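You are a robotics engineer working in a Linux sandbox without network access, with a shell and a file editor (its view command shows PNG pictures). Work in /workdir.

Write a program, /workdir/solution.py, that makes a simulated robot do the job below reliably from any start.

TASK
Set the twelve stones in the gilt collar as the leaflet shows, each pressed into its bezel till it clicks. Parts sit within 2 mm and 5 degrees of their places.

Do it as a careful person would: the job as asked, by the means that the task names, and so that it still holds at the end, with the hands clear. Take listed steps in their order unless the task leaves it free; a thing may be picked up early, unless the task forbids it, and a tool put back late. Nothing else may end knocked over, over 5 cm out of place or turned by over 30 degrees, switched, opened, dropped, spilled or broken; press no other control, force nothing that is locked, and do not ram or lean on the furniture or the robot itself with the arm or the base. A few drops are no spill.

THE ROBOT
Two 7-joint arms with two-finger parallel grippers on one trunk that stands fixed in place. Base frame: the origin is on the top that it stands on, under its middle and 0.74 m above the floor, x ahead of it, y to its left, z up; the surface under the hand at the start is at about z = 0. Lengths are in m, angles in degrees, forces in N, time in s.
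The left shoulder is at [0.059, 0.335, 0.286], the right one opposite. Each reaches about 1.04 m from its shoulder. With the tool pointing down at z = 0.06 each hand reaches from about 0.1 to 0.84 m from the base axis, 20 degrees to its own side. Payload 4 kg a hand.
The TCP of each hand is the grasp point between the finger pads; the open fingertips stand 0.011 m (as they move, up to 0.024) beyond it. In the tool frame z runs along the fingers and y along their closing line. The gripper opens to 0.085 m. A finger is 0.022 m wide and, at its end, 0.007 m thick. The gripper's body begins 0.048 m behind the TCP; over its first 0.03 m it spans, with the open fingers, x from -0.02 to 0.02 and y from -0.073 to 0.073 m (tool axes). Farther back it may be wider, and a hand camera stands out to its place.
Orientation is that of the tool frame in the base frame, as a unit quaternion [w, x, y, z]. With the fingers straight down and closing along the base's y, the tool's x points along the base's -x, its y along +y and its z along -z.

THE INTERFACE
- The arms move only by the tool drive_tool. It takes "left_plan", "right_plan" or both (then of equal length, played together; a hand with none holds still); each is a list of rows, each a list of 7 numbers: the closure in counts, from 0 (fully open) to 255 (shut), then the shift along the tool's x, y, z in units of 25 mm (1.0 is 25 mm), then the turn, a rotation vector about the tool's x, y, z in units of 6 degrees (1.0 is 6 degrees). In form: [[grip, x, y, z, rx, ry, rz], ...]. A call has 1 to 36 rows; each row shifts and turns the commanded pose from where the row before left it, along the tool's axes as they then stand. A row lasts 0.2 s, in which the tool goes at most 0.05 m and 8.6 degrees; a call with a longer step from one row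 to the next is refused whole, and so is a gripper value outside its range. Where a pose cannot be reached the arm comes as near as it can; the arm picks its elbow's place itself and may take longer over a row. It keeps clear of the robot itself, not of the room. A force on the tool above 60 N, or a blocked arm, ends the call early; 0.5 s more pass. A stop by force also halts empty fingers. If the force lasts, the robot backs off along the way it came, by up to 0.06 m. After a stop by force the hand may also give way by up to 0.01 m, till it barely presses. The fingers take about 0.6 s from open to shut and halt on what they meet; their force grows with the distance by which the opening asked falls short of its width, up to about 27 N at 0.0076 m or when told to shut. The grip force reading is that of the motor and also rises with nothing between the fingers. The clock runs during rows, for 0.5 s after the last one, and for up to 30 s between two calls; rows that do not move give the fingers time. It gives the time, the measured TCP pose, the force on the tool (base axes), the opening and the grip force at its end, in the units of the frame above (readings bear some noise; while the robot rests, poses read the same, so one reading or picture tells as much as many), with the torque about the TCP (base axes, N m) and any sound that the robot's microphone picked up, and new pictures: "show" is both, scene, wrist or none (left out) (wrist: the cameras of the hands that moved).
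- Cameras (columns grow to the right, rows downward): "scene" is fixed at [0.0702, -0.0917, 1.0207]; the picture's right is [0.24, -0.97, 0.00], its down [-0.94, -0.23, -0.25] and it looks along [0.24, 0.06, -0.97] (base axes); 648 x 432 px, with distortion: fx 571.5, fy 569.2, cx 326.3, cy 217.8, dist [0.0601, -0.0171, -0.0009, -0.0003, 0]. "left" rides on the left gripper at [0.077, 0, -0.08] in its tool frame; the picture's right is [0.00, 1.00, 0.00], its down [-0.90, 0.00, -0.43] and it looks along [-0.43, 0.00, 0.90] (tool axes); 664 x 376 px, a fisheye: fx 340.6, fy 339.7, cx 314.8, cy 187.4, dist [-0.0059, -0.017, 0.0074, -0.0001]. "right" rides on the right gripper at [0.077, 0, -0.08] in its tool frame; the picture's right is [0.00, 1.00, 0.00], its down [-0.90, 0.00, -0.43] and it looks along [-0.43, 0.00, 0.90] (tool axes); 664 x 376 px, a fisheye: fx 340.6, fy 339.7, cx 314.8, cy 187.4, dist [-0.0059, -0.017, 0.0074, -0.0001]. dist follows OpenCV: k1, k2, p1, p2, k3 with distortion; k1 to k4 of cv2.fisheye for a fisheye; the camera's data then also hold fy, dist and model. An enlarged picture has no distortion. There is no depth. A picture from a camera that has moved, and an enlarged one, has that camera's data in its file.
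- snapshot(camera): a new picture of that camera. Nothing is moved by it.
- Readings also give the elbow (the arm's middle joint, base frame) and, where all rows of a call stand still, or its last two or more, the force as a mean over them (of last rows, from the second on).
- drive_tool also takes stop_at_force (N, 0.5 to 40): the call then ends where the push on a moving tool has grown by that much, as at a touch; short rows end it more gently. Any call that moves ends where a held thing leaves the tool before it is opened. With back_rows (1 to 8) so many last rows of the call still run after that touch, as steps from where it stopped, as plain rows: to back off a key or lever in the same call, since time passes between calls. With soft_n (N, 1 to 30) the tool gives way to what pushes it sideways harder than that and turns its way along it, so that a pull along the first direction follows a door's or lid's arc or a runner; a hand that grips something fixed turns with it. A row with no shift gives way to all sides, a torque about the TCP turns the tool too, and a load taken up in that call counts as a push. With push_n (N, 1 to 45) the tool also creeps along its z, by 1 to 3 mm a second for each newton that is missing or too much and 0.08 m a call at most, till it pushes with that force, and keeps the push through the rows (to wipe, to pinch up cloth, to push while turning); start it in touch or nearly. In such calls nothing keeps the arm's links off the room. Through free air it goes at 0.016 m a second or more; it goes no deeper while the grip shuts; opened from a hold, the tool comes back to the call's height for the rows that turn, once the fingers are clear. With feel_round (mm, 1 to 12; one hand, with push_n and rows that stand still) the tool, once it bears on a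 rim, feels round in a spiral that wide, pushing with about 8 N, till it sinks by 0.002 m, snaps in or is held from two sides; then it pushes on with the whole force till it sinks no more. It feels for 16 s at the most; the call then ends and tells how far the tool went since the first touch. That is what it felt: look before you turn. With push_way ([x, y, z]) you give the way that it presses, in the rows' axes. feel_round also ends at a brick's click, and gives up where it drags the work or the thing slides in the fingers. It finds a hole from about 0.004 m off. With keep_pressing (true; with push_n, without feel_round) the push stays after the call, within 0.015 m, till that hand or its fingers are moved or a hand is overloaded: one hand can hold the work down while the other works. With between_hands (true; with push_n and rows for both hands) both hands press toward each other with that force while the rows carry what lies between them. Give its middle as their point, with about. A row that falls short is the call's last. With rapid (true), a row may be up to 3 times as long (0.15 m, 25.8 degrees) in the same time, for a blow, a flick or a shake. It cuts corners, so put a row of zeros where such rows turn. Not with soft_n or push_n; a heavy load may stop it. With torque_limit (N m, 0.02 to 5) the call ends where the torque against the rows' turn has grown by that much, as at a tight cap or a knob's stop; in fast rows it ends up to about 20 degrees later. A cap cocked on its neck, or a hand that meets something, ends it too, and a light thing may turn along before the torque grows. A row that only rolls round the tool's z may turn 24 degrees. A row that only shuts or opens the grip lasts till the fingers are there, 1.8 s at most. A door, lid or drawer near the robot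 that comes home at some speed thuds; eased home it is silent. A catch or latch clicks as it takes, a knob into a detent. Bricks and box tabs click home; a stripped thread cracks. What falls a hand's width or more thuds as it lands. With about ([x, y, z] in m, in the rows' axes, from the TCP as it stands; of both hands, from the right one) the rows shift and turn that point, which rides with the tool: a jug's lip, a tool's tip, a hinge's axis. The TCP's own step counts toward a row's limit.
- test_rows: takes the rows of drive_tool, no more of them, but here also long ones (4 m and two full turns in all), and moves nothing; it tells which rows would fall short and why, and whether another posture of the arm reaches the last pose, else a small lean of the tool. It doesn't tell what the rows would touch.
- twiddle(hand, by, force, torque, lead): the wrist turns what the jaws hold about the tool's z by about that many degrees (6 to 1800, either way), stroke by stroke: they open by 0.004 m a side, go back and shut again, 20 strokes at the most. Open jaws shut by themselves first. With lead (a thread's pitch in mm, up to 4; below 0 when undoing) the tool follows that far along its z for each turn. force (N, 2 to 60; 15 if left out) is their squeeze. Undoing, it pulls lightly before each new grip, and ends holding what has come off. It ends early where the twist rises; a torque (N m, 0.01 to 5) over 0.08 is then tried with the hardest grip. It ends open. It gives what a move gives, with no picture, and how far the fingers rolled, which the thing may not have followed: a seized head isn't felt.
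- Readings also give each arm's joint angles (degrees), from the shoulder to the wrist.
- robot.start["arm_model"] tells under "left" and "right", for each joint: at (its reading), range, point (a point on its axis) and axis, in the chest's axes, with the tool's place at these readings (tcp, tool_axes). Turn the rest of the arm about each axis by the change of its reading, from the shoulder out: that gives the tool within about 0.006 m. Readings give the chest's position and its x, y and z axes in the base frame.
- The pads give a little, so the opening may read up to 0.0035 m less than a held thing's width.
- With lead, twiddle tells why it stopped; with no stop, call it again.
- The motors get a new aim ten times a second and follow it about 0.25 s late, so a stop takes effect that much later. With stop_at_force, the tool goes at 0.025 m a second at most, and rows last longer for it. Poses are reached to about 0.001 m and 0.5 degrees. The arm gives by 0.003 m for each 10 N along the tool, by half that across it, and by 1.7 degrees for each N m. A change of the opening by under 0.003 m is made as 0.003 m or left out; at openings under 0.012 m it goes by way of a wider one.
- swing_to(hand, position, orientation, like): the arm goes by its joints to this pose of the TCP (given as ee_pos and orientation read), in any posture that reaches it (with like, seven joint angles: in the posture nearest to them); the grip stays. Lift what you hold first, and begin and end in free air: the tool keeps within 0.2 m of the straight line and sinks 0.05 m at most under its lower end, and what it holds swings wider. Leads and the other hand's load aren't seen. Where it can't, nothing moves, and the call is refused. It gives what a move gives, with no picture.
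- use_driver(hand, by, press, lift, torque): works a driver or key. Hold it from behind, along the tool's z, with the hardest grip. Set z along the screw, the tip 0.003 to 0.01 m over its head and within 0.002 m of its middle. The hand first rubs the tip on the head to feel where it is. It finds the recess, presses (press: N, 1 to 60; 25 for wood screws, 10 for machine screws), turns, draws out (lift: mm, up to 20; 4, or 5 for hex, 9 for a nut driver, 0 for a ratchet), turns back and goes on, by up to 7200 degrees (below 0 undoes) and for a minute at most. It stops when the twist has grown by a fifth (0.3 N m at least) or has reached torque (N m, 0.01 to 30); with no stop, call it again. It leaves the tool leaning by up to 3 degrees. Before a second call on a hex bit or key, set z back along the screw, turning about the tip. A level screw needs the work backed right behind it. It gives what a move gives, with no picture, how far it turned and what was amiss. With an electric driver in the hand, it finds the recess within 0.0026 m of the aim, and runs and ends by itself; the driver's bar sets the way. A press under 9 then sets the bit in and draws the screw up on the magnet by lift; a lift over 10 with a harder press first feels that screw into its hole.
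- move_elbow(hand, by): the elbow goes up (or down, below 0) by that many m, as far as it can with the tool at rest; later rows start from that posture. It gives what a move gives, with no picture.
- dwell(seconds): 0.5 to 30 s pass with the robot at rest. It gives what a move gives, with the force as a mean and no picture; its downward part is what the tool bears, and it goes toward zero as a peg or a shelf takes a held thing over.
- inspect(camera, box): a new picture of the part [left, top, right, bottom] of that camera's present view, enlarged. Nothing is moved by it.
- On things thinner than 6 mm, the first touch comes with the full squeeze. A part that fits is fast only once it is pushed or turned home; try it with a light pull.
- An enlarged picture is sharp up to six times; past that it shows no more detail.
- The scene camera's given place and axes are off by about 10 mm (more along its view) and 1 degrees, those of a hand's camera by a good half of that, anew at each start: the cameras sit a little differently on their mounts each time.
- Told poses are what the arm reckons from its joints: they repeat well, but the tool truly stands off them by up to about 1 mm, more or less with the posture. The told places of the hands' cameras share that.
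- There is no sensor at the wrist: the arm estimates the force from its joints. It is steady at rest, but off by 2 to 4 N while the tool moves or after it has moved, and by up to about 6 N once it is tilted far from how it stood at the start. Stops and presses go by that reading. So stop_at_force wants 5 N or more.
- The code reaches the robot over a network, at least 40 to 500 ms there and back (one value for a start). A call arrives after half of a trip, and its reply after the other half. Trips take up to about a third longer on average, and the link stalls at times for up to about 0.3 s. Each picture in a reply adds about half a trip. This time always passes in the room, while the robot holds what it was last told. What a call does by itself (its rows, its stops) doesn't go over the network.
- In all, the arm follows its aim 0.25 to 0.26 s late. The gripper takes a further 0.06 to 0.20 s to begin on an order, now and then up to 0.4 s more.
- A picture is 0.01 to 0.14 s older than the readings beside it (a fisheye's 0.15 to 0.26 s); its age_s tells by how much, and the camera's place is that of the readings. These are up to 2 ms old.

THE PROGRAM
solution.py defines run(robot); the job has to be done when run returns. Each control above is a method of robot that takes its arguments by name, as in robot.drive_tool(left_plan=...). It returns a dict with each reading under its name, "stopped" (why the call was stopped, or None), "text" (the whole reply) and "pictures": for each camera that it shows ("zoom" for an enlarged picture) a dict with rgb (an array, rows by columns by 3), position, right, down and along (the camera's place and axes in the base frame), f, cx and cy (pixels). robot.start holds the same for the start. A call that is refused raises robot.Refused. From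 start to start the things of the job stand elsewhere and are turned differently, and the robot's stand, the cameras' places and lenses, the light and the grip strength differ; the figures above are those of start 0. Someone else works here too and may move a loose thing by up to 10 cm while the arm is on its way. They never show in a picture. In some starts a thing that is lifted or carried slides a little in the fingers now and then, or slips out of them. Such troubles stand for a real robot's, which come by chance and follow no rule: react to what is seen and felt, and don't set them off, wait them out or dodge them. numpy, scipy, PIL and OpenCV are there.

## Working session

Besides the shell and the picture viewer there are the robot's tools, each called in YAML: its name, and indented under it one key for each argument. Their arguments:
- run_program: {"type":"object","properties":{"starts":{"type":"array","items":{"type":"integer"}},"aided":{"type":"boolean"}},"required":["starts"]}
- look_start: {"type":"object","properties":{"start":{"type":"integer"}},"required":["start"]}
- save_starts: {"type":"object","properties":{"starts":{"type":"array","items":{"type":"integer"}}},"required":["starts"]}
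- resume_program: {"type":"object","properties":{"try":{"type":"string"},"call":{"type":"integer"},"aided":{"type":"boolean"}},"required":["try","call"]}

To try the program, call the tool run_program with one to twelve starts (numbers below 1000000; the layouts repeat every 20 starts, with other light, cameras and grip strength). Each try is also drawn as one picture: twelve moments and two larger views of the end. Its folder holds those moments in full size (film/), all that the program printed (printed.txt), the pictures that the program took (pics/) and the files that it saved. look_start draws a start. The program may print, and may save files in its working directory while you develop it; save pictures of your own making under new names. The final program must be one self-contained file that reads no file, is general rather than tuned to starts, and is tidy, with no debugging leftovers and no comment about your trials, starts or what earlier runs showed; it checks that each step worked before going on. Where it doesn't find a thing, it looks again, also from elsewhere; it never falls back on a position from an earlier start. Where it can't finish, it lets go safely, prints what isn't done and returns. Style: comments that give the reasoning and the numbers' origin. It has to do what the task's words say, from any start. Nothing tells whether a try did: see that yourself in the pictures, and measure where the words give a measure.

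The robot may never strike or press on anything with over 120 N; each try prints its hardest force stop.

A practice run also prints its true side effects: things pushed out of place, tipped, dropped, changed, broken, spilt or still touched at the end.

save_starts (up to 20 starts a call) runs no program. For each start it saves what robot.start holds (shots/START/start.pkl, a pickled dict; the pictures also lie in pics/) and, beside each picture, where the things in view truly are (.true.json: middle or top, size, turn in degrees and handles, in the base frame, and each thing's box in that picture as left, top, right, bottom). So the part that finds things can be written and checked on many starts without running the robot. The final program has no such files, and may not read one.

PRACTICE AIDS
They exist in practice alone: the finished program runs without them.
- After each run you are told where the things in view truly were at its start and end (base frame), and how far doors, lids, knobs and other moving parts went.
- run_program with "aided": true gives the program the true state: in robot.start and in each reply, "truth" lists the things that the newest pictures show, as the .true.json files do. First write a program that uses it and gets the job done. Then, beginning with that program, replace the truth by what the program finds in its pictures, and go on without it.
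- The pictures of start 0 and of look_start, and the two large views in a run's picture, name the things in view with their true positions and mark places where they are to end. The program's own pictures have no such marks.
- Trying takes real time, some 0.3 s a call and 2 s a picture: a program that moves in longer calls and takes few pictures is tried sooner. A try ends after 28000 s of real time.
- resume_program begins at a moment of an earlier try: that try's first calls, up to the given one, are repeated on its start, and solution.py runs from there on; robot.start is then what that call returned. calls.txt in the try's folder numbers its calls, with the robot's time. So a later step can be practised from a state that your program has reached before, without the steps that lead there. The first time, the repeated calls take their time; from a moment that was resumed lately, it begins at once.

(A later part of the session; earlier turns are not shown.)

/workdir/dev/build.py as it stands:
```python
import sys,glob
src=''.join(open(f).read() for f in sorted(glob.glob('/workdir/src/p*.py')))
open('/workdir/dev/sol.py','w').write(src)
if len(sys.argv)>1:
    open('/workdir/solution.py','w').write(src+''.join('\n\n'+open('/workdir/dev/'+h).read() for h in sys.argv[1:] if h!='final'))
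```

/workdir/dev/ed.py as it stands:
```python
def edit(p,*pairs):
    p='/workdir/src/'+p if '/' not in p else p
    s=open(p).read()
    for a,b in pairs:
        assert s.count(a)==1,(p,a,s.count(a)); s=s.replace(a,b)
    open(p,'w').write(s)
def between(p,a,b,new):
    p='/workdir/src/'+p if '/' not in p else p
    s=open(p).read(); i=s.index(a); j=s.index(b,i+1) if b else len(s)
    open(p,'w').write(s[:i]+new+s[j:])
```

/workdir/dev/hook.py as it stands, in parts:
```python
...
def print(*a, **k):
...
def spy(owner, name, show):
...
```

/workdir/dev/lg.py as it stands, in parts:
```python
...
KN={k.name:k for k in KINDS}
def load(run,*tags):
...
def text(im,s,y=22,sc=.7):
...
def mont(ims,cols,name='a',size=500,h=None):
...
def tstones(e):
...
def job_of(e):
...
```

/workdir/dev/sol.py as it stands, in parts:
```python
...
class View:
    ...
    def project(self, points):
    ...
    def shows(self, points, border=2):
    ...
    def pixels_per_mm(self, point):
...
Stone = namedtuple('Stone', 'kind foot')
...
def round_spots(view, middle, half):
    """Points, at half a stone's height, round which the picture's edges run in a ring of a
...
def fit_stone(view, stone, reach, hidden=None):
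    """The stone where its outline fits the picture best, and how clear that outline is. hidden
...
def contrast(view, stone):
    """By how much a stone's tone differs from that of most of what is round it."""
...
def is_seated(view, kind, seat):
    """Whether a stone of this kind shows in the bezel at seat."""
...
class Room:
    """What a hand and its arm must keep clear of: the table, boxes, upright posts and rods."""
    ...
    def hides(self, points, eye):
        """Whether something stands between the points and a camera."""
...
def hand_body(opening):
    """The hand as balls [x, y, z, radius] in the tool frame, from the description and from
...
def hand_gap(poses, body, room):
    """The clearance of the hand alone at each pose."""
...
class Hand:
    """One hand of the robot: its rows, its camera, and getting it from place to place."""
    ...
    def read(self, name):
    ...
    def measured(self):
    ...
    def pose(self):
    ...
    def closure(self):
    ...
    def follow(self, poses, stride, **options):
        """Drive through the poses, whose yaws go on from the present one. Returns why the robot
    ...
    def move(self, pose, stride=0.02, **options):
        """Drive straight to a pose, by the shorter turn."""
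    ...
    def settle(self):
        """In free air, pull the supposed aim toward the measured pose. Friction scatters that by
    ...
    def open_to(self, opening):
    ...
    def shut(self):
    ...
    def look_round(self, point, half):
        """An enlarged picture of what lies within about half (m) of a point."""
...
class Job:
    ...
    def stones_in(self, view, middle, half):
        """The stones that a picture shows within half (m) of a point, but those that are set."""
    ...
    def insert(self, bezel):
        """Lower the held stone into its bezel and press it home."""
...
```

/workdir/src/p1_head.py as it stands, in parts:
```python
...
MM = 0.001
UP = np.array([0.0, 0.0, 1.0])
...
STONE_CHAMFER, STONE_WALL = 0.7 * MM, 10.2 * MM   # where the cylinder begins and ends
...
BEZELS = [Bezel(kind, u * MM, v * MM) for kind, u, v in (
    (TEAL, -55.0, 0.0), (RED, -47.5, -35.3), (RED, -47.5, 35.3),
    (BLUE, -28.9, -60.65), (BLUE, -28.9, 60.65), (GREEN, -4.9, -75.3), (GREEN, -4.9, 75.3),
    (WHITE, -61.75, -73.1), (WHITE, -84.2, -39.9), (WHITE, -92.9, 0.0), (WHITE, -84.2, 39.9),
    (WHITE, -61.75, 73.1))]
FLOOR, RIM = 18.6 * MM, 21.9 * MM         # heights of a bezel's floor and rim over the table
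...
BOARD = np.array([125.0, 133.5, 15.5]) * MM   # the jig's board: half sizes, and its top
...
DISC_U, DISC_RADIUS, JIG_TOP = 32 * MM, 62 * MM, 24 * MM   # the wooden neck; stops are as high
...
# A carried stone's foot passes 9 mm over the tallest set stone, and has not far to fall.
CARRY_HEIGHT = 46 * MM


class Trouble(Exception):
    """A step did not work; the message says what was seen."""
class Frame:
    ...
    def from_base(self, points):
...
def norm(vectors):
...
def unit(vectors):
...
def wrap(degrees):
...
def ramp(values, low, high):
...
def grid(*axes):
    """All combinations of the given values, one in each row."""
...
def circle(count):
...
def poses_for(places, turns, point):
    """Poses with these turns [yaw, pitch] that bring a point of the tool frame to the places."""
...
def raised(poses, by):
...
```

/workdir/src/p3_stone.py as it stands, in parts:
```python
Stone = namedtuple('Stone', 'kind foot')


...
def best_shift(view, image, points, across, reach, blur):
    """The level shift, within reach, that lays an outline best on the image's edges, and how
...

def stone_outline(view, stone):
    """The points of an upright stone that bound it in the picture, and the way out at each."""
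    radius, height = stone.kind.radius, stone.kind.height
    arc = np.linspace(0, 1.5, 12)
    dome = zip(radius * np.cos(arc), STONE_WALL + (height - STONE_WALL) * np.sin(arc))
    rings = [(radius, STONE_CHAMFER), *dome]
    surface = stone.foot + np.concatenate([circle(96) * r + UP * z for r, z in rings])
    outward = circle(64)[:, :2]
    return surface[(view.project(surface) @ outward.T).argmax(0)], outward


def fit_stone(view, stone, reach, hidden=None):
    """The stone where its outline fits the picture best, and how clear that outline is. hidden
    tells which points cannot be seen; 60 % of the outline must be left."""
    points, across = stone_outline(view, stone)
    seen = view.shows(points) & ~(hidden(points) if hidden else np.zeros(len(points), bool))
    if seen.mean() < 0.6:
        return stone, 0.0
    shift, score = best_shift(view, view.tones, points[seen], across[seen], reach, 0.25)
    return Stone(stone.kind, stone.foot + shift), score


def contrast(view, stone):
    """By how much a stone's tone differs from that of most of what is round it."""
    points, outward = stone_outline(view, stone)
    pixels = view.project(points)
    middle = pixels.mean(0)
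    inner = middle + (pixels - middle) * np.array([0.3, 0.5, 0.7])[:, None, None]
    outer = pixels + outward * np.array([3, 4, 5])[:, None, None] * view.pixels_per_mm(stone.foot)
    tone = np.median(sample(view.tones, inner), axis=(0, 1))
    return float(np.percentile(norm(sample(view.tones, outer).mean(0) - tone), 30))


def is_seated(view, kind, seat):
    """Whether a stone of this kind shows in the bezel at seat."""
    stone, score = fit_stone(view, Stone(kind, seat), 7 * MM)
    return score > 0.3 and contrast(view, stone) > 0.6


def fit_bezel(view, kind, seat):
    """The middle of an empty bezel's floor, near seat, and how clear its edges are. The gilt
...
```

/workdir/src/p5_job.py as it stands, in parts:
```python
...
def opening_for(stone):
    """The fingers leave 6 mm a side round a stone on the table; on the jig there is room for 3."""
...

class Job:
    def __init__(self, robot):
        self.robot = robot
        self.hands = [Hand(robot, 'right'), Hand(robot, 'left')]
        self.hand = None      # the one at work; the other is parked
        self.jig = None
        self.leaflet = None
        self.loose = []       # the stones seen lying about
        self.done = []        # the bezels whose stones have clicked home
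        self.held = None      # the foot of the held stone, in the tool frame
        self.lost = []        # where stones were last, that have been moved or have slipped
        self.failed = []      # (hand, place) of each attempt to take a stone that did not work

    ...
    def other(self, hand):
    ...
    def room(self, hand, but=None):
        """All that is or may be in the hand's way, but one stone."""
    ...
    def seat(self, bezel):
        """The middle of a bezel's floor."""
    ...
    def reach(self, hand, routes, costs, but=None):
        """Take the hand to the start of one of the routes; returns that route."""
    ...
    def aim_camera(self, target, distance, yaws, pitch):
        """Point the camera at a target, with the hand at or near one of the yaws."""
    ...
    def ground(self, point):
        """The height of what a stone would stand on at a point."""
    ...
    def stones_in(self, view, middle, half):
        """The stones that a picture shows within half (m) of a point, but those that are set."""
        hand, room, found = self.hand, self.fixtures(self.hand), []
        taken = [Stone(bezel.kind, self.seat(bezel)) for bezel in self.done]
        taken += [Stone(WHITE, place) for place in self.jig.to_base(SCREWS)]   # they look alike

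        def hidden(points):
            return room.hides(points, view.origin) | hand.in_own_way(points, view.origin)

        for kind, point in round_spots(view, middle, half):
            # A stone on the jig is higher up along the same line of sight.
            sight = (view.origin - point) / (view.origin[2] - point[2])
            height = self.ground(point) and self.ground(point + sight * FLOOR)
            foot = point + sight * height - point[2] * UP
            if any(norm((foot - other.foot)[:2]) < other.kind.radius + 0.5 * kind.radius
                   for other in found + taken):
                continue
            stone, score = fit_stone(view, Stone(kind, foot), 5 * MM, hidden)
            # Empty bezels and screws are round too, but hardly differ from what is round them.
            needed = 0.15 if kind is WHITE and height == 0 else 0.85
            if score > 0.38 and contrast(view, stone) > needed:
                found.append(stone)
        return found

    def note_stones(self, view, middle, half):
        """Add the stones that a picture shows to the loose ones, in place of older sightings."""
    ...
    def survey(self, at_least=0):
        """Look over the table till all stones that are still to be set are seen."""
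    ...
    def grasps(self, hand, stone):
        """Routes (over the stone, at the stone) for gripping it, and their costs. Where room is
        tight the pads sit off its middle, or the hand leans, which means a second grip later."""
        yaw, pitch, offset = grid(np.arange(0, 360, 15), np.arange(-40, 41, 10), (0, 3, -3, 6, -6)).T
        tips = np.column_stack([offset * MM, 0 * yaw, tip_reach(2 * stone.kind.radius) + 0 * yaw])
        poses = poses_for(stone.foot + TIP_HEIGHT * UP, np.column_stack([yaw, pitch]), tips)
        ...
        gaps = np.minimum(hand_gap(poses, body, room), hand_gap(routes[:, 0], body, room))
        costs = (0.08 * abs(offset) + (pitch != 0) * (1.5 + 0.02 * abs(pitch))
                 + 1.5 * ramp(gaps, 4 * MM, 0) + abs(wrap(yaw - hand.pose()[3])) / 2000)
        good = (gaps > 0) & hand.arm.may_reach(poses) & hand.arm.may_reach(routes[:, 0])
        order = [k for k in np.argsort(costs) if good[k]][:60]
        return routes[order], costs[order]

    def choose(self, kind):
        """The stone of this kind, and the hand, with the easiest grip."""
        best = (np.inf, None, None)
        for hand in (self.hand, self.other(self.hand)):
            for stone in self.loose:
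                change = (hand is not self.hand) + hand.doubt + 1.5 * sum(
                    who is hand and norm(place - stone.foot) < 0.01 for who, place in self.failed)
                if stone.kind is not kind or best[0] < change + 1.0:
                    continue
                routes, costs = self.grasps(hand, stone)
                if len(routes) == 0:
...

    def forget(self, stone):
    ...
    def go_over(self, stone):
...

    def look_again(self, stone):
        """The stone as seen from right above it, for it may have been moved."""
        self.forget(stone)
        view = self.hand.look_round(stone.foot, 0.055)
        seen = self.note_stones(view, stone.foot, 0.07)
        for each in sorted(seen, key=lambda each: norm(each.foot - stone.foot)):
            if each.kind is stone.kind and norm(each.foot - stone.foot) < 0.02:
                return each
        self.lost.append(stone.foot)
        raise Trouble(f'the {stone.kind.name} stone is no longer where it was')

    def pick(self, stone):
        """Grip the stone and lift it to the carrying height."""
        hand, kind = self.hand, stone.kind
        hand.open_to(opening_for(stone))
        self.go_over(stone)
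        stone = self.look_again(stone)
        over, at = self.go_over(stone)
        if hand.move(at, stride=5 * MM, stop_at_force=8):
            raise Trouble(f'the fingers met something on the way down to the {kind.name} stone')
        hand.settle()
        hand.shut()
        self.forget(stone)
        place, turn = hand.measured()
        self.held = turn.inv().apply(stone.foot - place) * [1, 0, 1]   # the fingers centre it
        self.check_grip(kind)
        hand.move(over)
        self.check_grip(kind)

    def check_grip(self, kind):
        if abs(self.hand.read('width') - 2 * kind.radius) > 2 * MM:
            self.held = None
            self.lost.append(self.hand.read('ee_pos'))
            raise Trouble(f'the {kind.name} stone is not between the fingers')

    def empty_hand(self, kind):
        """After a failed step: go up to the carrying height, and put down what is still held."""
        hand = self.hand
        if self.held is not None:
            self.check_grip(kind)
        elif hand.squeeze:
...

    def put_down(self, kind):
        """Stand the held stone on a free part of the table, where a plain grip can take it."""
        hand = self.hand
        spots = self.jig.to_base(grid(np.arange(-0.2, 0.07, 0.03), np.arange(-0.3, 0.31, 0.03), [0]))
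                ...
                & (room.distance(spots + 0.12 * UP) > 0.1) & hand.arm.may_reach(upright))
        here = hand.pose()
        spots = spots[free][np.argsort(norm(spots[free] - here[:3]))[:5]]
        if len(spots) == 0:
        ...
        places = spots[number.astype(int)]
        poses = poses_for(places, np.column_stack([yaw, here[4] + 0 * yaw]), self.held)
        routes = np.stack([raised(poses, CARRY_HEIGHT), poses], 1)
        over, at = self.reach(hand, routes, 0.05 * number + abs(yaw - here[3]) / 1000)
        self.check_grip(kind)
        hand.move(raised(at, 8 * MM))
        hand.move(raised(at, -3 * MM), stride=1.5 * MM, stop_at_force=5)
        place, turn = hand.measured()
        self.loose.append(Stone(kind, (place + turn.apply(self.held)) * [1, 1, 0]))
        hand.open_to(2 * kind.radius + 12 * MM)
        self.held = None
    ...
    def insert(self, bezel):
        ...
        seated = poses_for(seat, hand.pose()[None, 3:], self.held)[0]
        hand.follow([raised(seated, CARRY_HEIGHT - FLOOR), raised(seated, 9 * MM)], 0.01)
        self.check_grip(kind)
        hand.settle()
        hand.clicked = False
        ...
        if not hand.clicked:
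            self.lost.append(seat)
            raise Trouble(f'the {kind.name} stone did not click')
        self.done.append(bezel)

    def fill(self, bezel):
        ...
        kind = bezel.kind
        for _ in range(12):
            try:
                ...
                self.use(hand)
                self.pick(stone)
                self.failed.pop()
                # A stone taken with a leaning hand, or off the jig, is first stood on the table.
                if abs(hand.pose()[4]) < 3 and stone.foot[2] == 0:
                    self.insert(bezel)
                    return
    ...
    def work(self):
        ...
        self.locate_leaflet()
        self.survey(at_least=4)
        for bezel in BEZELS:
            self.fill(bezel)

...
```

```bash
cd /workdir; cp -r src src_bak2; cat tmp/t6.py; cat > tmp/d1.py <<'E'
import sys; sys.path.insert(0,'/workdir/dev')
from lg import *
from collections import Counter
C=Counter()
for n in (25,27,29,32,33,36,42):
    L=load(f'15.{n}')
    for i,e in enumerate(L):
        if 'target' in e and L[i-1]['tag']=='look_from':
            t=e['target']; c=np.array(t['centre']); kind=KN[t['name'].split()[0]]
            po='up' if t['tilt']<8 else 'tilt' if t['tilt']<50 else 'side' if t['tilt']<130 else 'inv'
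            res=[]
            for f in (L[i-1],e):
                j=job_of(f); v=f['view']
                S=j.stones_in(v,v.origin,0.3) if f is not e else j.stones_in(v,c*[1,1,0],0.07)
                d=[norm((s.foot-c)[:2])*1000 for s in S if s.kind is kind]
                ok=bool(d) and min(d)<8; res.append(ok)
            C[po,t['foot_top_z'][0]>.005,'n']+=1; C[po,t['foot_top_z'][0]>.005,'far']+=res[0]; C[po,t['foot_top_z'][0]>.005,'near']+=res[1]
            if not all(res):
                f=L[i-1]; v=f['view']; sp=[(k.name,round(norm((p+(v.origin-p)/(v.origin[2]-p[2])*t['foot_top_z'][0]-c)[:2])*1000,1)) for k,p in round_spots(v,v.origin,.3)]
                st,sc=fit_stone(v,Stone(kind,np.r_[c[:2],t['foot_top_z'][0]]),.005)
                print(n,i,kind.name,t['tilt'],t['foot_top_z'],(e['J'].from_base(c)[:2]*1000).round(),res,'shown',v.shows(c[None]),[s for s in sp if s[1]<10],round(sc,2),round(contrast(v,st),2))
for k in sorted({k[:2] for k in C}): print(k,C[k+('n',)],C[k+('far',)],C[k+('near',)])
E
python3 tmp/d1.py
```

```text
import sys,time; sys.path.insert(0,'/workdir/dev')
from lg import *
tp=[];fp=[];miss=[];t0=time.time();n=0
def crop(e,st,txt):
    v=e['view']; im=v.rgb.copy(); dots(im,v.project(stone_outline(v,st)[0])[::4],(255,0,255),.6); c=v.project(st.foot+.008*UP); h=int(22*v.pixels_per_mm(st.foot))
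    im=cv2.resize(cv2.getRectSubPix(im,(2*h,2*h),tuple(c.astype(float))),(160,160)); text(im,txt,14,.38); return im
for run in sys.argv[1:]:
  for e in load(run,'look_from','look_again'):
    if e['truth'] is None: continue
    j=job_of(e); v=e['view']; n+=1
    if e['tag']=='look_from': mid,half=v.origin,.3
    else: mid,half=v.origin+v.axes[:,2]*v.origin[2]/-v.axes[2,2],.07
    import sol; j.debug=[]; _f=fit_stone
    def ff(*a):
        r=_f(*a); j.debug.append(r); return r
    sol.fit_stone=ff; found=j.stones_in(v,mid,half)
    sol.fit_stone=_f
    T=[(s,t) for s,t in tstones(e) if not any(norm(j.seat(b)-s.foot)<.006 for b in j.done)]
    best={}
    for st,sc in j.debug:
        m=[i for i,(s,t) in enumerate(T) if s.kind is st.kind and norm((s.foot-st.foot)[:2])<.009]
        if m:
            if sc>best.get(m[0],(-1,))[0]: best[m[0]]=(sc,st)
        elif sc>.2 and (co:=contrast(v,st))>(.35 if st.foot[2] or st.kind is not WHITE else .05): fp.append((sc,crop(e,st,'%s %d %s %.2f %.2f'%(run,e['n'],st.kind.name[0],sc,co)),co))
    room=j.fixtures(j.hand)
    for i,(s,t) in enumerate(T):
        pts=stone_outline(v,s)[0]; vis=(v.shows(pts)&~room.hides(pts,v.origin)&~j.hand.in_own_way(pts,v.origin)).mean()
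        if vis<.7 or abs(s.foot-mid)[:2].max()>half-.015: continue
        sc,st=best.get(i,(0,s)); tp.append((sc,crop(e,st,'%s %d %s %.2f %.2f'%(run,e['n'],s.kind.name[0],sc,contrast(v,st))),s.kind.name,e['tag'],norm((st.foot-s.foot)[:2])*1000,contrast(v,st)))
print('sec/pic',(time.time()-t0)/n)
for tag in('look_from','look_again'):
  for k in KN:
    a=np.array([(t[0],t[4],t[5]) for t in tp if t[2]==k and t[3]==tag]); print(tag,k,len(a),np.percentile(a[:,0],[0,5,25,50,100]),'err',np.percentile(a[:,1],[50,95,100]),'contrast',np.percentile(a[:,2],[0,5,50]))
tp.sort(key=lambda t:t[0]); fp.sort(key=lambda t:-t[0]); print('fp',len(fp),[round(f[0],2) for f in fp[:30]])
mont([t[1] for t in tp[:36]]+[f[1] for f in fp[:36]],12,'a',160)
25 11 teal 0 [0.024, 0.042] [-113.   12.] [np.True_, False] shown [ True] [('teal', np.float64(0.7)), ('white', np.float64(2.4))] 0.76 2.07
25 47 white 101 [0.017, 0.035] [ 10. -98.] [np.True_, np.False_] shown [ True] [('white', np.float64(0.7))] 0.48 1.44
27 11 teal 178 [0.019, 0.038] [-47. -36.] [False, np.True_] shown [ True] [('white', np.float64(6.5)), ('white', np.float64(7.8))] 0.75 0.22
27 19 red 0 [0.024, 0.041] [  8. -37.] [np.True_, False] shown [ True] [('red', np.float64(1.1))] 0.79 1.0
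27 59 white 90 [0.016, 0.037] [-55.  -9.] [np.False_, np.True_] shown [ True] [('white', np.float64(2.5))] 0.53 0.29
29 29 white 90 [0.016, 0.037] [-80. -24.] [False, np.True_] shown [ True] [('white', np.float64(2.5))] 0.51 0.14
29 37 white 89 [0.016, 0.037] [-78.   8.] [np.False_, np.True_] shown [ True] [('white', np.float64(2.1))] 0.5 0.22
32 38 green 176 [0.018, 0.035] [-5. 75.] [np.False_, np.True_] shown [ True] [('white', np.float64(0.1))] 0.74 0.2
32 44 white 20 [0.018, 0.038] [-27.  41.] [np.False_, np.True_] shown [ True] [('white', np.float64(1.2))] 0.57 0.45
33 49 white 0 [0.016, 0.03] [-51. 130.] [np.False_, False] shown [ True] [('white', np.float64(2.4))] 0.66 0.83
42 15 red 23 [0.017, 0.046] [-32. -17.] [np.True_, False] shown [ True] [('red', np.float64(2.0))] 0.64 1.06
42 33 white 90 [0.016, 0.037] [-68. -48.] [np.False_, np.True_] shown [ True] [('white', np.float64(1.4))] 0.53 0.34
42 53 white 0 [0.016, 0.03] [-119.  -74.] [np.True_, np.False_] shown [ True] [('white', np.float64(3.0))] 0.62 0.9
('inv', False) 3 3 3
('inv', True) 6 4 6
('side', False) 6 6 6
('side', True) 9 5 8
('tilt', True) 5 4 4
('up', False) 12 12 12
('up', True) 18 17 14
```

```bash
cd /workdir; cat > tmp/d2.py <<'E'
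import sys; sys.path.insert(0,'/workdir/dev')
from lg import *
ims=[]
for n,i in ((25,11),(25,47),(27,11),(27,59),(29,29),(32,38),(32,44),(33,49),(42,33),(42,53)):
    L=load(f'15.{n}'); t=L[i]['target']; c=np.array(t['centre'])
    for f in (L[i-1],L[i]):
        v=f['view']; p=v.project(c); h=int(26*v.pixels_per_mm(c))
        im=cv2.resize(cv2.getRectSubPix(v.rgb,(2*h,2*h),tuple(p.astype(float))),(240,240)); text(im,'%d.%d %d'%(n,i,t['tilt']),14,.45); ims.append(im)
mont(ims[::2][:5]+ims[1::2][:5]+ims[::2][5:]+ims[1::2][5:],5,'a',240)
E
python3 tmp/d2.py
```

```text
(no output)
```

View /workdir/tmp/a.png

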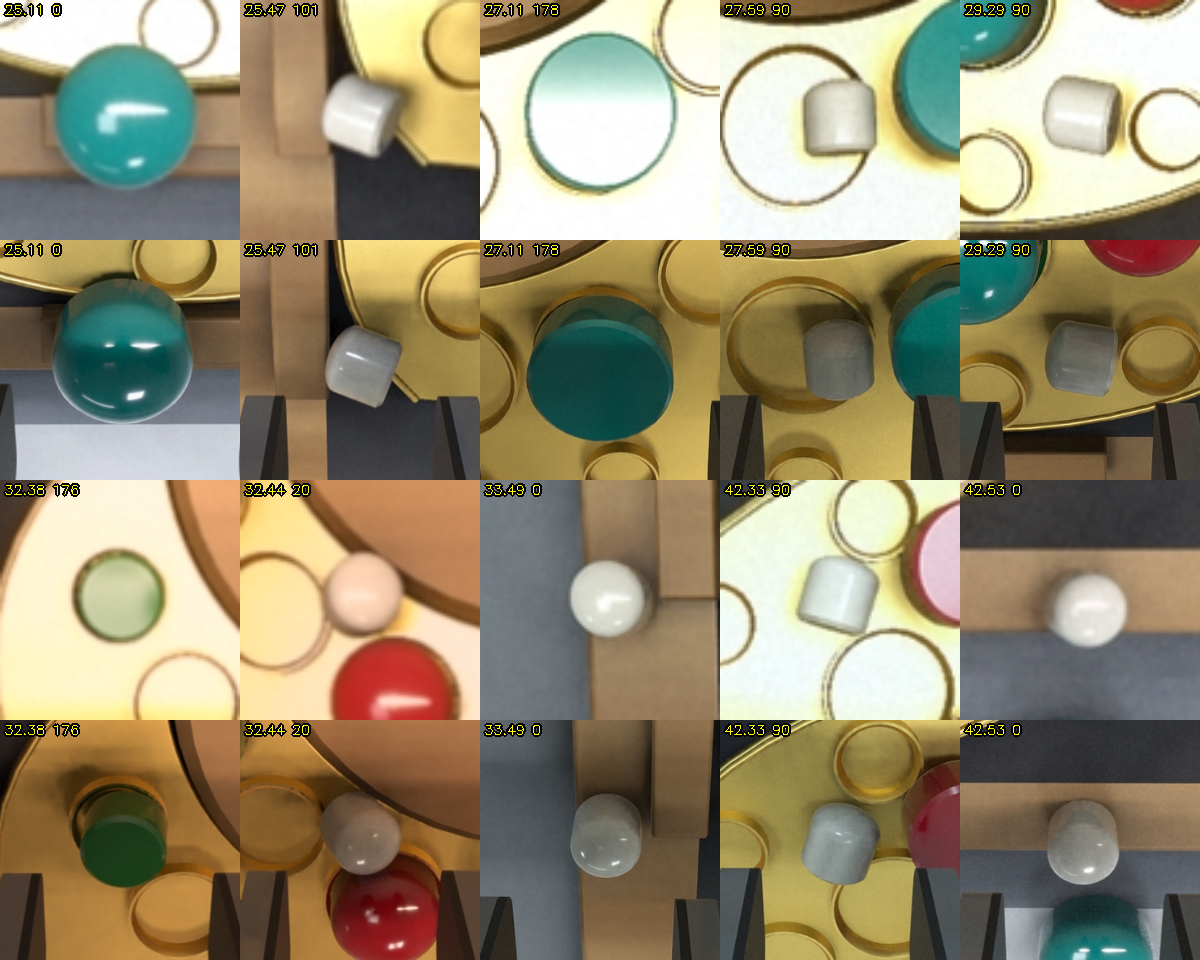

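```bash
cd /workdir; python3 - <<'E'
import sys; sys.path.insert(0,'dev')
from ed import *
edit('p1_head.py',("""CARRY_HEIGHT = 46 * MM
""","""CARRY_HEIGHT = 46 * MM
# With the fingertips on the table, the camera or the gripper's body touches it beyond these.
PITCHES = (-40, 55)
"""))
edit('p3_stone.py',("""Stone = namedtuple('Stone', 'kind foot')
""","""# foot is the point of the ground under a stone's middle. One that has fallen may lie on its side
# (tilt 90, with its dome toward the bearing) or on its dome (tilt 180).
Stone = namedtuple('Stone', 'kind foot tilt bearing', defaults=(0, 0))
"""))
between('p3_stone.py','def stone_outline','def contrast','''def stone_outline(view, stone):
    """Points of a stone that bound it in the picture, evenly spaced, and the way out at each."""
    radius, height = stone.kind.radius, stone.kind.height
    arc = np.linspace(0, 1.5, 12)
    dome = zip(radius * np.cos(arc), STONE_WALL + (height - STONE_WALL) * np.sin(arc))
    rings = [(radius - STONE_CHAMFER, 0), (radius, STONE_CHAMFER), *dome]
    shape = np.concatenate([circle(96) * r + UP * (z - STONE_WALL / 2) for r, z in rings])
    shape = Rotation.from_euler('yz', [stone.tilt, stone.bearing], degrees=True).apply(shape)
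    surface = stone.foot + shape - UP * shape[:, 2].min()
    pixels = view.project(surface)
    hull = cv2.convexHull(pixels.astype(np.float32), returnPoints=False)[:, 0]
    hull = np.r_[hull, hull[0]]
    sides = np.diff(pixels[hull], axis=0)
    lengths = np.r_[0, np.cumsum(norm(sides))]
    marks = np.linspace(0, lengths[-1], 64, endpoint=False)
    points = np.column_stack([np.interp(marks, lengths, values) for values in surface[hull].T])
    return points, unit(sides[np.searchsorted(lengths, marks, 'right') - 1] @ [[0, -1], [1, 0]])


def fit_stone(view, stone, reach, hidden=None):
    """The stone where its outline fits the picture best, and how clear that outline is. hidden
    tells which points cannot be seen; 60 % of the outline must be left."""
    points, across = stone_outline(view, stone)
    seen = view.shows(points) & ~(hidden(points) if hidden else np.zeros(len(points), bool))
    if seen.mean() < 0.6:
        return stone, 0.0
    shift, score = best_shift(view, view.tones, points[seen], across[seen], reach, 0.25)
    return stone._replace(foot=stone.foot + shift), score


def fit_posture(steep, low, stone):
    """The stone in the posture, and on the level, that best explain its outline in a steep and
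    in a low view, and how clear that outline is."""
    sight = steep.origin - stone.foot - UP * stone.kind.height / 2
    postures = [(0, 0), (180, 0)] + [(90, bearing) for bearing in range(0, 360, 10)]
    fits = []
    for tilt, bearing in postures:
        fitted, score = fit_stone(steep, Stone(stone.kind, stone.foot, tilt, bearing), 6 * MM)
        for level in (0.0, BOARD[2], FLOOR, RIM, JIG_TOP):
            x, y, _ = fitted.foot + sight * (level - stone.foot[2]) / sight[2]
            lifted = fitted._replace(foot=np.array([x, y, level]))
            fits.append((lifted, (score + fit_stone(low, lifted, 2 * MM)[1]) / 2))
    return max(fits, key=lambda fit: fit[1])


''')
edit('p5_job.py',("""class Job:
""",'''def upright_pitch(stone, yaw, pitch):
    """The pitch at which a stone that was gripped at this yaw and pitch stands upright. One that
    lies on its dome can go either way, and goes where the hand has more room to turn."""
    if stone.tilt == 180:
        return pitch - np.copysign(180, pitch - np.mean(PITCHES))
    return pitch - stone.tilt * np.cos(np.radians(yaw - stone.bearing))


class Job:
'''),
("""        self.lost = []        # where""","""        self.righting = 0.0   # the pitch at which the held stone is upright
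        self.first_seen = []  # the stones as they stood at the start
        self.fallen = set()   # the kinds of which a stone may have fallen
        self.lost = []        # where"""),
("""        yaw, pitch, offset = grid(np.arange(0, 360, 15), np.arange(-40, 41, 10), (0, 3, -3, 6, -6)).T
""","""        yaws = stone.bearing + np.arange(0, 360, 180 if stone.tilt == 90 else 15)
        yaw, pitch, offset = grid(yaws, np.arange(-40, 41, 10), (0, 3, -3, 6, -6)).T
"""),
("""        costs = (0.08 * abs(offset) + (pitch != 0) * (1.5 + 0.02 * abs(pitch))
                 + 1.5 * ramp(gaps, 4 * MM, 0) + abs(wrap(yaw - hand.pose()[3])) / 2000)
""","""        costs = 0.08 * abs(offset) + 1.5 * ramp(gaps, 4 * MM, 0) + abs(wrap(yaw - hand.pose()[3])) / 2000
        if stone.tilt:   # the tilt that will be left when it is put down counts
            upright = upright_pitch(stone, yaw, pitch)
            costs += abs(upright - np.clip(upright, *PITCHES)) / 20
        else:
            costs += (pitch != 0) * (1.5 + 0.02 * abs(pitch))
"""),
('''        """The stone of this kind, and the hand, with the easiest grip."""
        best = (np.inf, None, None)
        for hand in (self.hand, self.other(self.hand)):
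            for stone in self.loose:
''','''        """The stone of this kind, and the hand, with the easiest grip. One that has fallen on the
        jig comes first, as it is in the way."""
        stones = [stone for stone in self.loose if stone.kind is kind]
        on_jig = [stone for stone in stones if stone.foot[2] > 0]
        best = (np.inf, None, None)
        for hand in (self.hand, self.other(self.hand)):
            for stone in stones:
'''),
("""                change = (hand is not self.hand) + hand.doubt + 1.5 * sum(
                    who is hand and norm(place - stone.foot) < 0.01 for who, place in self.failed)
                if stone.kind is not kind or best[0] < change + 1.0:
""","""                change = (hand is not self.hand) + hand.doubt + 1.5 * sum(
                    who is hand and norm(place - stone.foot) < 0.01 for who, place in self.failed)
                change += 10 * bool(on_jig and stone.foot[2] == 0)
                if best[0] < change + 1.0:
"""))
between('p5_job.py','    def look_again','    def empty_hand','''    def look_again(self, stone):
        """The stone as seen from close above it, for it may have been moved; and that view."""
        self.forget(stone)
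        view = self.hand.look_round(stone.foot, 0.055)
        seen = self.note_stones(view, stone.foot, 0.07)
        for each in sorted(seen, key=lambda each: norm(each.foot - stone.foot)):
            if each.kind is stone.kind and norm((each.foot - stone.foot)[:2]) < 0.02:
                return each, view
        self.lost.append(stone.foot)
        raise Trouble(f'the {stone.kind.name} stone is no longer where it was')

    def may_have_fallen(self, stone):
        return stone.kind in self.fallen and all(
            norm(first.foot - stone.foot) > 5 * MM for first in self.first_seen if first.kind is stone.kind)

    def examine(self, stone):
        """How a stone lies. The views are 25 and 55 degrees from the vertical, from a side where
        nothing hides it; from straight above, the gilt and a stone's flat back mirror the lamp."""
        eyes = stone.foot + 0.07 * UP - 0.1 * circle(12) @ self.jig.axes.T
        hidden = self.room(self.hand, stone).hides(stone.foot + 7 * MM * UP, eyes)
        yaws = np.arange(0, 360, 30)[hidden == hidden.min()]
        self.aim_camera(stone.foot, 0.19, yaws, 0)
        stone, steep = self.look_again(stone)
        self.aim_camera(stone.foot, 0.19, yaws, -30)
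        fitted, score = fit_posture(steep, self.hand.look_round(stone.foot, 0.04), stone)
        if score < 0.3:
            raise Trouble(f'it is not clear how the {stone.kind.name} stone lies')
        self.forget(stone)
        self.loose.append(fitted)
        return fitted

    def pick(self, stone):
        """Grip the stone and lift it to the carrying height. Returns whether it can be set from
        this grip: not if it was taken with a leaning hand, off the jig, or lying."""
        hand, kind = self.hand, stone.kind
        if self.may_have_fallen(stone):
            stone = self.examine(stone)
            hand.open_to(opening_for(stone))
        else:
            hand.open_to(opening_for(stone))
            self.go_over(stone)
            stone, _ = self.look_again(stone)
        over, at = self.go_over(stone)
        if hand.move(at, stride=5 * MM, stop_at_force=8):
            self.fallen.add(kind)
            raise Trouble(f'the fingers met something on the way down to the {kind.name} stone')
        hand.settle()
        hand.shut()
        self.forget(stone)
        place, turn = hand.measured()
        self.held = turn.inv().apply(stone.foot - place) * [1, 0, 1]   # the fingers centre it
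        self.righting = upright_pitch(stone, *at[3:])
        self.check_grip(kind)
        hand.move(over)
        self.check_grip(kind)
        return at[4] == 0 and stone.foot[2] == 0 and stone.tilt == 0

    def check_grip(self, kind):
        if abs(self.hand.read('width') - 2 * kind.radius) > 2 * MM:
            self.held = None
            self.lost.append(self.hand.read('ee_pos'))
            self.fallen.add(kind)
            raise Trouble(f'the {kind.name} stone is not between the fingers')

''')
edit('p5_job.py',('''        """Stand the held stone on a free part of the table, where a plain grip can take it."""
''','''        """Put the held stone on a free part of the table, where a plain grip can take it, and as
        nearly upright as the hand can lean. From within 45 degrees it settles on its back."""
'''),
("""        here = hand.pose()
        spots = spots[free]""","""        here, body = hand.pose(), hand_body(2 * kind.radius + 12 * MM)
        spots = spots[free]"""),
("""        poses = poses_for(places, np.column_stack([yaw, here[4] + 0 * yaw]), self.held)
        routes = np.stack([raised(poses, CARRY_HEIGHT), poses], 1)
        over, at = self.reach(hand, routes, 0.05 * number + abs(yaw - here[3]) / 1000)
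        self.check_grip(kind)
        hand.move(raised(at, 8 * MM))
        hand.move(raised(at, -3 * MM), stride=1.5 * MM, stop_at_force=5)
        place, turn = hand.measured()
        self.loose.append(Stone(kind, (place + turn.apply(self.held)) * [1, 1, 0]))
""","""        pitch = np.clip(self.righting, *PITCHES)
        poses = poses_for(places, np.column_stack([yaw, pitch + 0 * yaw]), self.held)
        poses = raised(poses, np.maximum(MM - hand_gap(poses, body, Room()), 0))   # clear the table
        routes = np.stack([raised(poses, CARRY_HEIGHT), poses], 1)
        costs = 0.05 * number + abs(yaw - here[3]) / 1000 + 5 * (hand_gap(poses, body, room) < 0)
        over, at = self.reach(hand, routes, costs)
        self.check_grip(kind)
        hand.move(raised(at, 12 * MM))
        hand.move(raised(at, -4 * MM), stride=1.5 * MM, stop_at_force=5)
        place, turn = hand.measured()
        self.loose.append(Stone(kind, (place + turn.apply(self.held)) * [1, 1, 0]))
"""),
("""        hand.follow([raised(seated, CARRY_HEIGHT - FLOOR), raised(seated, 9 * MM)], 0.01)
        self.check_grip(kind)
""","""        hand.move(raised(seated, CARRY_HEIGHT - FLOOR), stride=0.01)
        blocked = hand.move(raised(seated, 9 * MM), stride=5 * MM, stop_at_force=10)
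        self.check_grip(kind)
        if blocked:
            self.lost.append(seat)
            raise Trouble(f'something lies on the {kind.name} bezel')
"""),
("""            self.lost.append(seat)
            raise Trouble(f'the {kind.name} stone did not click')""","""            self.lost.append(seat)
            self.fallen.add(kind)
            raise Trouble(f'the {kind.name} stone did not click')"""),
("for _ in range(12):","for _ in range(20):"),
("""                self.pick(stone)
                self.failed.pop()
                # A stone taken with a leaning hand, or off the jig, is first stood on the table.
                if abs(hand.pose()[4]) < 3 and stone.foot[2] == 0:
""","""                ready = self.pick(stone)
                self.failed.pop()
                if ready:   # else the next round begins by standing it on the table
"""),
("""        self.survey(at_least=4)
""","""        self.survey(at_least=4)
        self.first_seen = list(self.loose)
"""),
("""            height = self.ground(point) and self.ground(point + sight * FLOOR)
""","""            fits_on_table = (abs(self.jig.from_base(point)) - BOARD)[:2].max() > kind.radius - 3 * MM
            height = 0.0 if fits_on_table else self.ground(point + sight * FLOOR)
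"""))
E
python3 dev/build.py; python3 - <<'E'
import sys; sys.path.insert(0,'/workdir/dev')
from lg import *
e=load('17.40','look_again')[0]; v=e['view']
s=tstones(e)[0][0]
for st in (s,s._replace(tilt=90,bearing=30)):
    p,o=stone_outline(v,st); px=v.project(p); print((unit(px-px.mean(0))*o).sum(1).min())
E
python3 tmp/t6.py 17.40 17.41 17.43 17.44 17.45 17.46 17.47 17.48 17.49 17.50 17.51 16.34 16.35 16.37 2>&1 | cut -c1-260; python3 tmp/d1.py | tail -18
```

```text
0.9887312151745763
0.9180420351803902
Traceback (most recent call last):
  File "/workdir/tmp/t6.py", line 27, in <module>
    pts=stone_outline(v,s)[0]; vis=(v.shows(pts)&~room.hides(pts,v.origin)&~j.hand.in_own_way(pts,v.origin)).mean()
        ~~~~~~~~~~~~~^^^^^
  File "/workdir/dev/sol.py", line 432, in stone_outline
    return points, unit(sides[np.searchsorted(lengths, marks, 'right') - 1] @ [[0, -1], [1, 0]])
                        ~~~~~^^^^^^^^^^^^^^^^^^^^^^^^^^^^^^^^^^^^^^^^^^^^^^
IndexError: index 1 is out of bounds for axis 0 with size 1
27 47 white 90 [-0.003, 0.018] [-177.   85.] [np.True_, False] shown [ True] [('white', np.float64(0.3))] 0.42 0.33
27 59 white 90 [0.016, 0.037] [-55.  -9.] [np.False_, np.True_] shown [ True] [('white', np.float64(2.5))] 0.53 0.29
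29 29 white 90 [0.016, 0.037] [-80. -24.] [False, np.True_] shown [ True] [('white', np.float64(2.5))] 0.51 0.13
29 37 white 89 [0.016, 0.037] [-78.   8.] [np.False_, np.True_] shown [ True] [('white', np.float64(2.1))] 0.5 0.22
32 38 green 176 [0.018, 0.035] [-5. 75.] [np.False_, np.True_] shown [ True] [('white', np.float64(0.1))] 0.75 0.2
32 44 white 20 [0.018, 0.038] [-27.  41.] [np.False_, np.True_] shown [ True] [('white', np.float64(1.2))] 0.57 0.45
33 49 white 0 [0.016, 0.03] [-51. 130.] [np.False_, False] shown [ True] [('white', np.float64(2.4))] 0.67 0.84
36 51 white 102 [0.015, 0.039] [-10.  55.] [np.True_, False] shown [ True] [('white', np.float64(1.5))] 0.54 1.21
42 15 red 23 [0.017, 0.046] [-32. -17.] [np.True_, False] shown [ True] [('red', np.float64(2.0))] 0.64 1.05
42 33 white 90 [0.016, 0.037] [-68. -48.] [np.False_, np.True_] shown [ True] [('white', np.float64(1.4))] 0.51 0.33
42 53 white 0 [0.016, 0.03] [-119.  -74.] [np.True_, np.False_] shown [ True] [('white', np.float64(3.0))] 0.63 0.89
('inv', False) 3 3 3
('inv', True) 6 4 6
('side', False) 6 6 5
('side', True) 9 5 7
('tilt', True) 5 4 4
('up', False) 12 12 12
('up', True) 18 17 15
```

```bash
cd /workdir; python3 - <<'E'
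import sys; sys.path.insert(0,'dev')
from ed import *
edit('p3_stone.py',("sides[np.searchsorted(lengths, marks, 'right') - 1]","sides[np.searchsorted(lengths[1:], marks)]"),
("""    postures = [(0, 0), (180, 0)] + [(90, bearing) for bearing in range(0, 360, 10)]
    fits = []
    for tilt, bearing in postures:
        fitted, score = fit_stone(steep, Stone(stone.kind, stone.foot, tilt, bearing), 6 * MM)
""","""    fits = []
    for posture in [(0, 0), (180, 0)] + ON_SIDE:
        fitted, score = fit_stone(steep, Stone(stone.kind, stone.foot, *posture), 6 * MM)
"""),
("defaults=(0, 0))\n","defaults=(0, 0))\nON_SIDE = [(90, bearing) for bearing in range(0, 360, 10)]\n"))
edit('p5_job.py',("""            fits_on_table = (abs(self.jig.from_base(point)) - BOARD)[:2].max() > kind.radius - 3 * MM
            height = 0.0 if fits_on_table else self.ground(point + sight * FLOOR)
""","""            height = self.ground(point) and self.ground(point + sight * FLOOR)
"""),
("""            stone, score = fit_stone(view, Stone(kind, foot), 5 * MM, hidden)
""","""            stone, score = fit_stone(view, Stone(kind, foot), 5 * MM, hidden)
            if kind in self.fallen and 0.2 < score < 0.4:
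                # The best of many outlines fits anything a little better, hence the deduction.
                score = max(fit_stone(view, Stone(kind, stone.foot, *posture), 3 * MM)[1] - 0.1
                            for posture in ON_SIDE[::2])
"""))
E
python3 dev/build.py; python3 tmp/t6.py 17.40 17.41 17.43 17.44 17.45 17.46 17.47 17.48 17.49 17.50 17.51 16.34 16.35 16.37 2>&1 | cut -c1-260; sed -i 's/j=job_of(f); v=f\[.view.\]/j=job_of(f); j.fallen={kind}; v=f["view"]/' tmp/d1.py; python3 tmp/d1.py | tail -7
```

```text
sec/pic 1.0360358153959834
look_from teal 25 [0.734 0.776 0.801 0.812 0.886] err [1.154 3.267 3.53 ] contrast [1.777 1.812 2.008]
look_from red 51 [0.767 0.789 0.823 0.839 0.9  ] err [1.072 3.28  5.126] contrast [1.883 2.044 2.196]
look_from blue 48 [0.761 0.802 0.851 0.861 0.915] err [1.38  3.106 3.565] contrast [2.561 2.763 2.992]
look_from green 57 [0.587 0.719 0.752 0.781 0.851] err [1.011 2.816 3.602] contrast [1.149 1.167 1.258]
look_from white 131 [0.484 0.516 0.581 0.681 0.848] err [1.111 3.448 5.913] contrast [0.244 0.286 0.663]
look_again teal 18 [0.    0.555 0.72  0.752 0.787] err [1.188 1.643 2.347] contrast [0.11  1.024 1.636]
look_again red 29 [0.753 0.762 0.793 0.814 0.85 ] err [1.004 1.452 1.775] contrast [1.766 1.842 2.054]
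look_again blue 32 [0.781 0.799 0.837 0.848 0.883] err [0.998 2.103 2.376] contrast [2.311 2.453 2.796]
look_again green 27 [0.673 0.701 0.742 0.758 0.81 ] err [0.772 1.675 1.984] contrast [1.158 1.165 1.242]
look_again white 92 [0.584 0.602 0.652 0.765 0.831] err [1.06  1.944 2.92 ] contrast [0.22  0.264 0.596]
fp 385 [0.76, 0.54, 0.52, 0.51, 0.43, 0.41, 0.38, 0.37, 0.37, 0.36, 0.34, 0.34, 0.34, 0.34, 0.34, 0.33, 0.33, 0.33, 0.32, 0.32, 0.32, 0.32, 0.32, 0.32, 0.32, 0.32, 0.32, 0.32, 0.31, 0.31]
('inv', False) 3 3 3
('inv', True) 6 4 6
('side', False) 6 6 6
('side', True) 9 5 9
('tilt', True) 5 4 4
('up', False) 12 12 12
('up', True) 18 17 14
```

View /workdir/tmp/a.png

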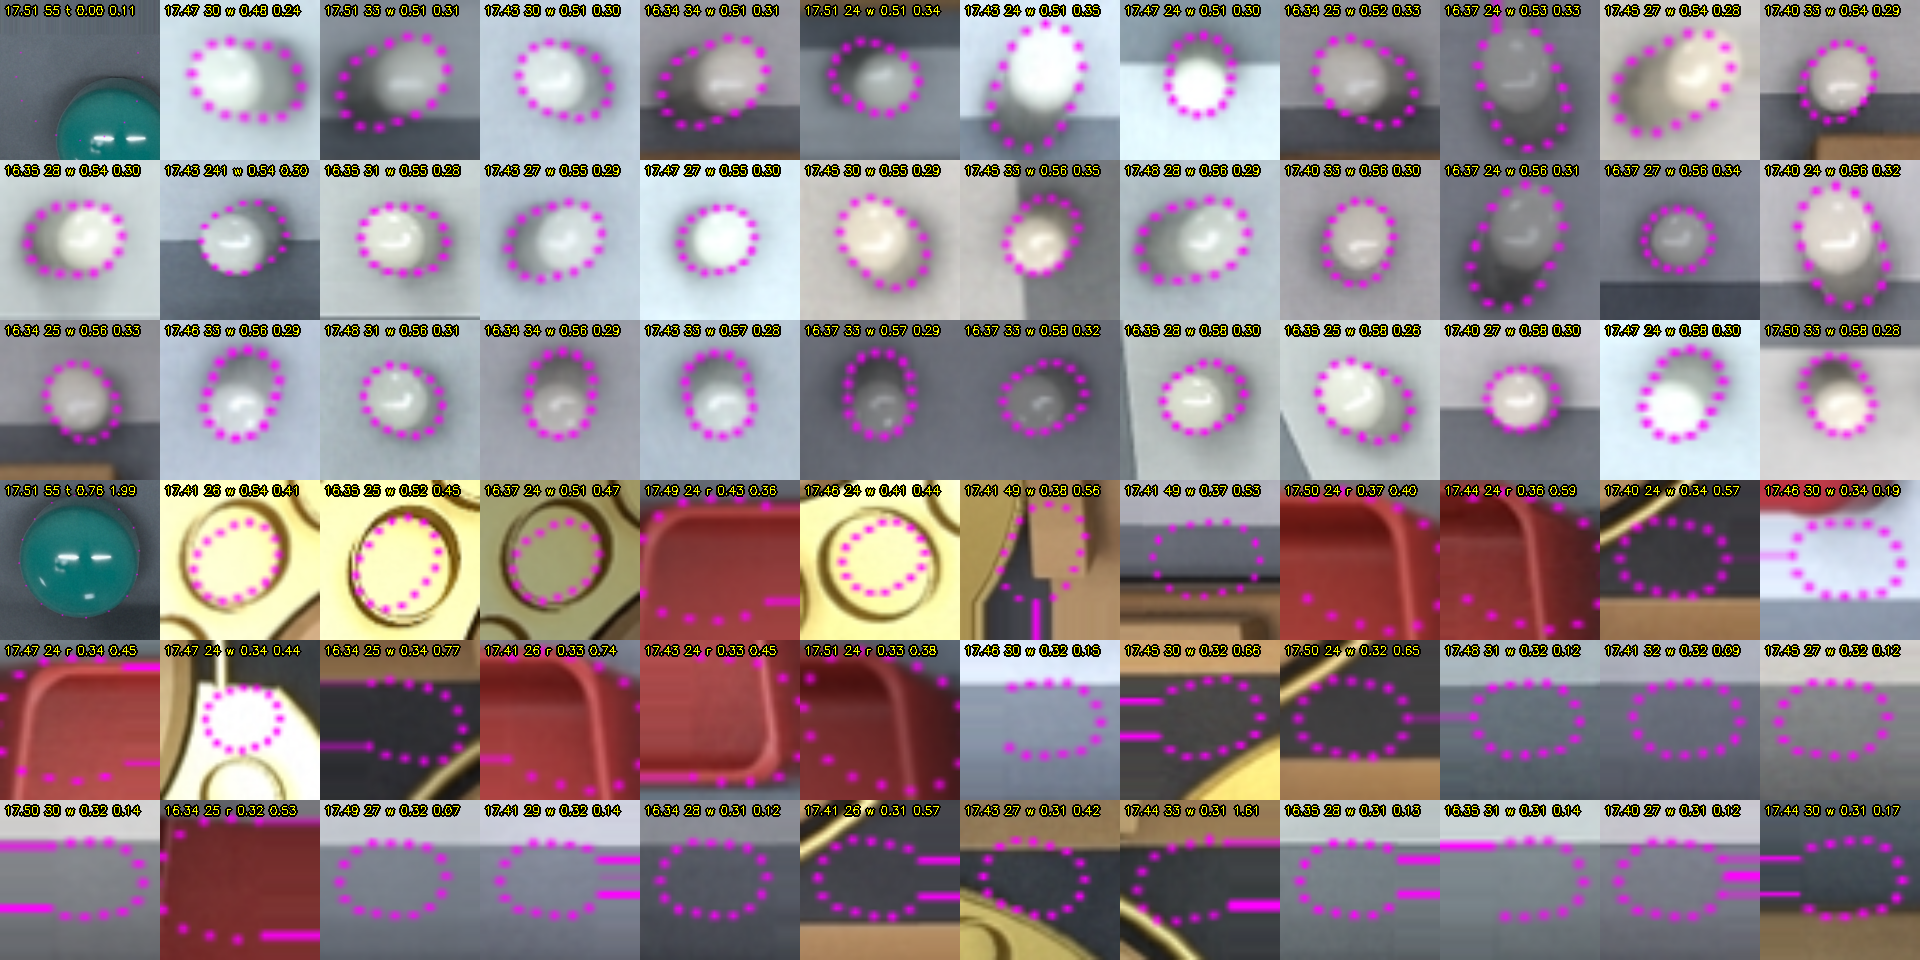

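```bash
cd /workdir; python3 - <<'E'
import sys; sys.path.insert(0,'dev')
from ed import *
edit('p5_job.py',("if score > 0.38 and contrast","if score > 0.42 and contrast"),("0.2 < score < 0.4:","0.2 < score <= 0.42:"))
E
python3 dev/build.py; cat src_bak2/p*.py > tmp/old.py; cat > tmp/d3.py <<'E'
import sys; sys.path.insert(0,'/workdir/dev'); sys.path.insert(0,'/workdir/tmp')
from lg import *
import old
R=[];S=[]
for run in '17.24 17.40 17.41 17.43 17.44 17.45 17.46 17.47 17.48 17.49 17.50 17.51 16.34 16.35 16.37 16.28'.split():
    for e in load(run,'see_bezel'):
        k=BEZELS[e['done']].kind; foot=e['p']+e['R']@e['held']; v=e['view']
        a,sa=fit_stone(v,Stone(k,foot),.008); b,sb=old.fit_stone(v,old.Stone(k,foot),.008)
        R.append([sa,sb,*(e['R'].T@(a.foot-b.foot))[:2]*1000])
    e=load(run,'check')[0]; j=job_of(e)
    S.append([sum(is_seated(e['view'],b.kind,j.seat(b)) for b in BEZELS),sum(old.is_seated(e['view'],b.kind,j.seat(b)) for b in BEZELS)])
print(np.percentile(R,[0,5,50,95,100],axis=0)); print(np.array(S).T)
E
python3 tmp/d3.py
cat > dev/slip.py <<'E'
# ---- development only: make stones slip out on the way
RNG = np.random.default_rng(); ARM = [False]; P_SLIP = 0.4
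_drive = Hand.drive
def drive(s, rows, **o):
    if ARM[0] and s.squeeze and len(rows) >= 4 and not o and abs(rows[0][3]) < 0.5:
        ARM[0] = False
        i = int(RNG.integers(max(0, len(rows) - 6), len(rows))) if RNG.random() < .5 else int(RNG.integers(0, len(rows)))
        s.squeeze = False; s.opening += .005
        rows = [list(r) for r in rows[:i + 2]]
        for r in rows[max(0, i - 1):]: r[0] = s.closure()
        _drive(s, rows); s.squeeze = True; s.opening -= .005
        _drive(s, [[255, 0, 0, 0, 0, 0, 0]]); print('SLIP', s.read('ee_pos'))
        s.reading = dict(s.reading, stopped='the held thing left the tool')
        return s.reading['stopped']
    return _drive(s, rows, **o)
Hand.drive = drive
_carry = Job.carry_to; SLIPPED = set()
def carry_to(s, b):
    ARM[0] = b not in SLIPPED and RNG.random() < P_SLIP
    if ARM[0]: SLIPPED.add(b)
    try: _carry(s, b)
    finally: ARM[0] = False
Job.carry_to = carry_to
def _near(j, st):
    T = [t for t in j.robot.truth or [] if t['name'].startswith(st.kind.name + ' stone')]
    t = min(T, key=lambda t: norm(np.array(t['centre'][:2]) - st.foot[:2]), default=None)
    return t and (t['tilt'], t['foot_top_z'], ((np.array(t['centre'][:2]) - st.foot[:2]) * 1000).round(1).tolist())
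spy(G, 'fit_posture', lambda r, *a: (r[0].kind.name, (JOB[0].jig.from_base(r[0].foot) * 1000).round().astype(int).tolist(), r[0].tilt, r[0].bearing, round(r[1], 2), 'TRUE', _near(JOB[0], r[0])))
_put = Job.put_down
def put_down(s, kind):
    print('   > put_down', 'gripped', round(s.hand.pose()[4]), 'righting', round(s.righting)); _put(s, kind)
Job.put_down = put_down
E
python3 dev/build.py hook.py slip.py
```

```text
[[ 0.491  0.524 -0.761 -0.495]
 [ 0.598  0.573 -0.318 -0.195]
 [ 0.686  0.672 -0.05   0.007]
 [ 0.761  0.763  0.162  0.263]
 [ 0.832  0.855  0.32   0.799]]
[[ 8 10 10  9  8  7  7  8 11 11  7 12 10 11 11  8]
 [ 8 10 10  9  8  7  7  8 12 11  8 12 10 11 11  8]]
```

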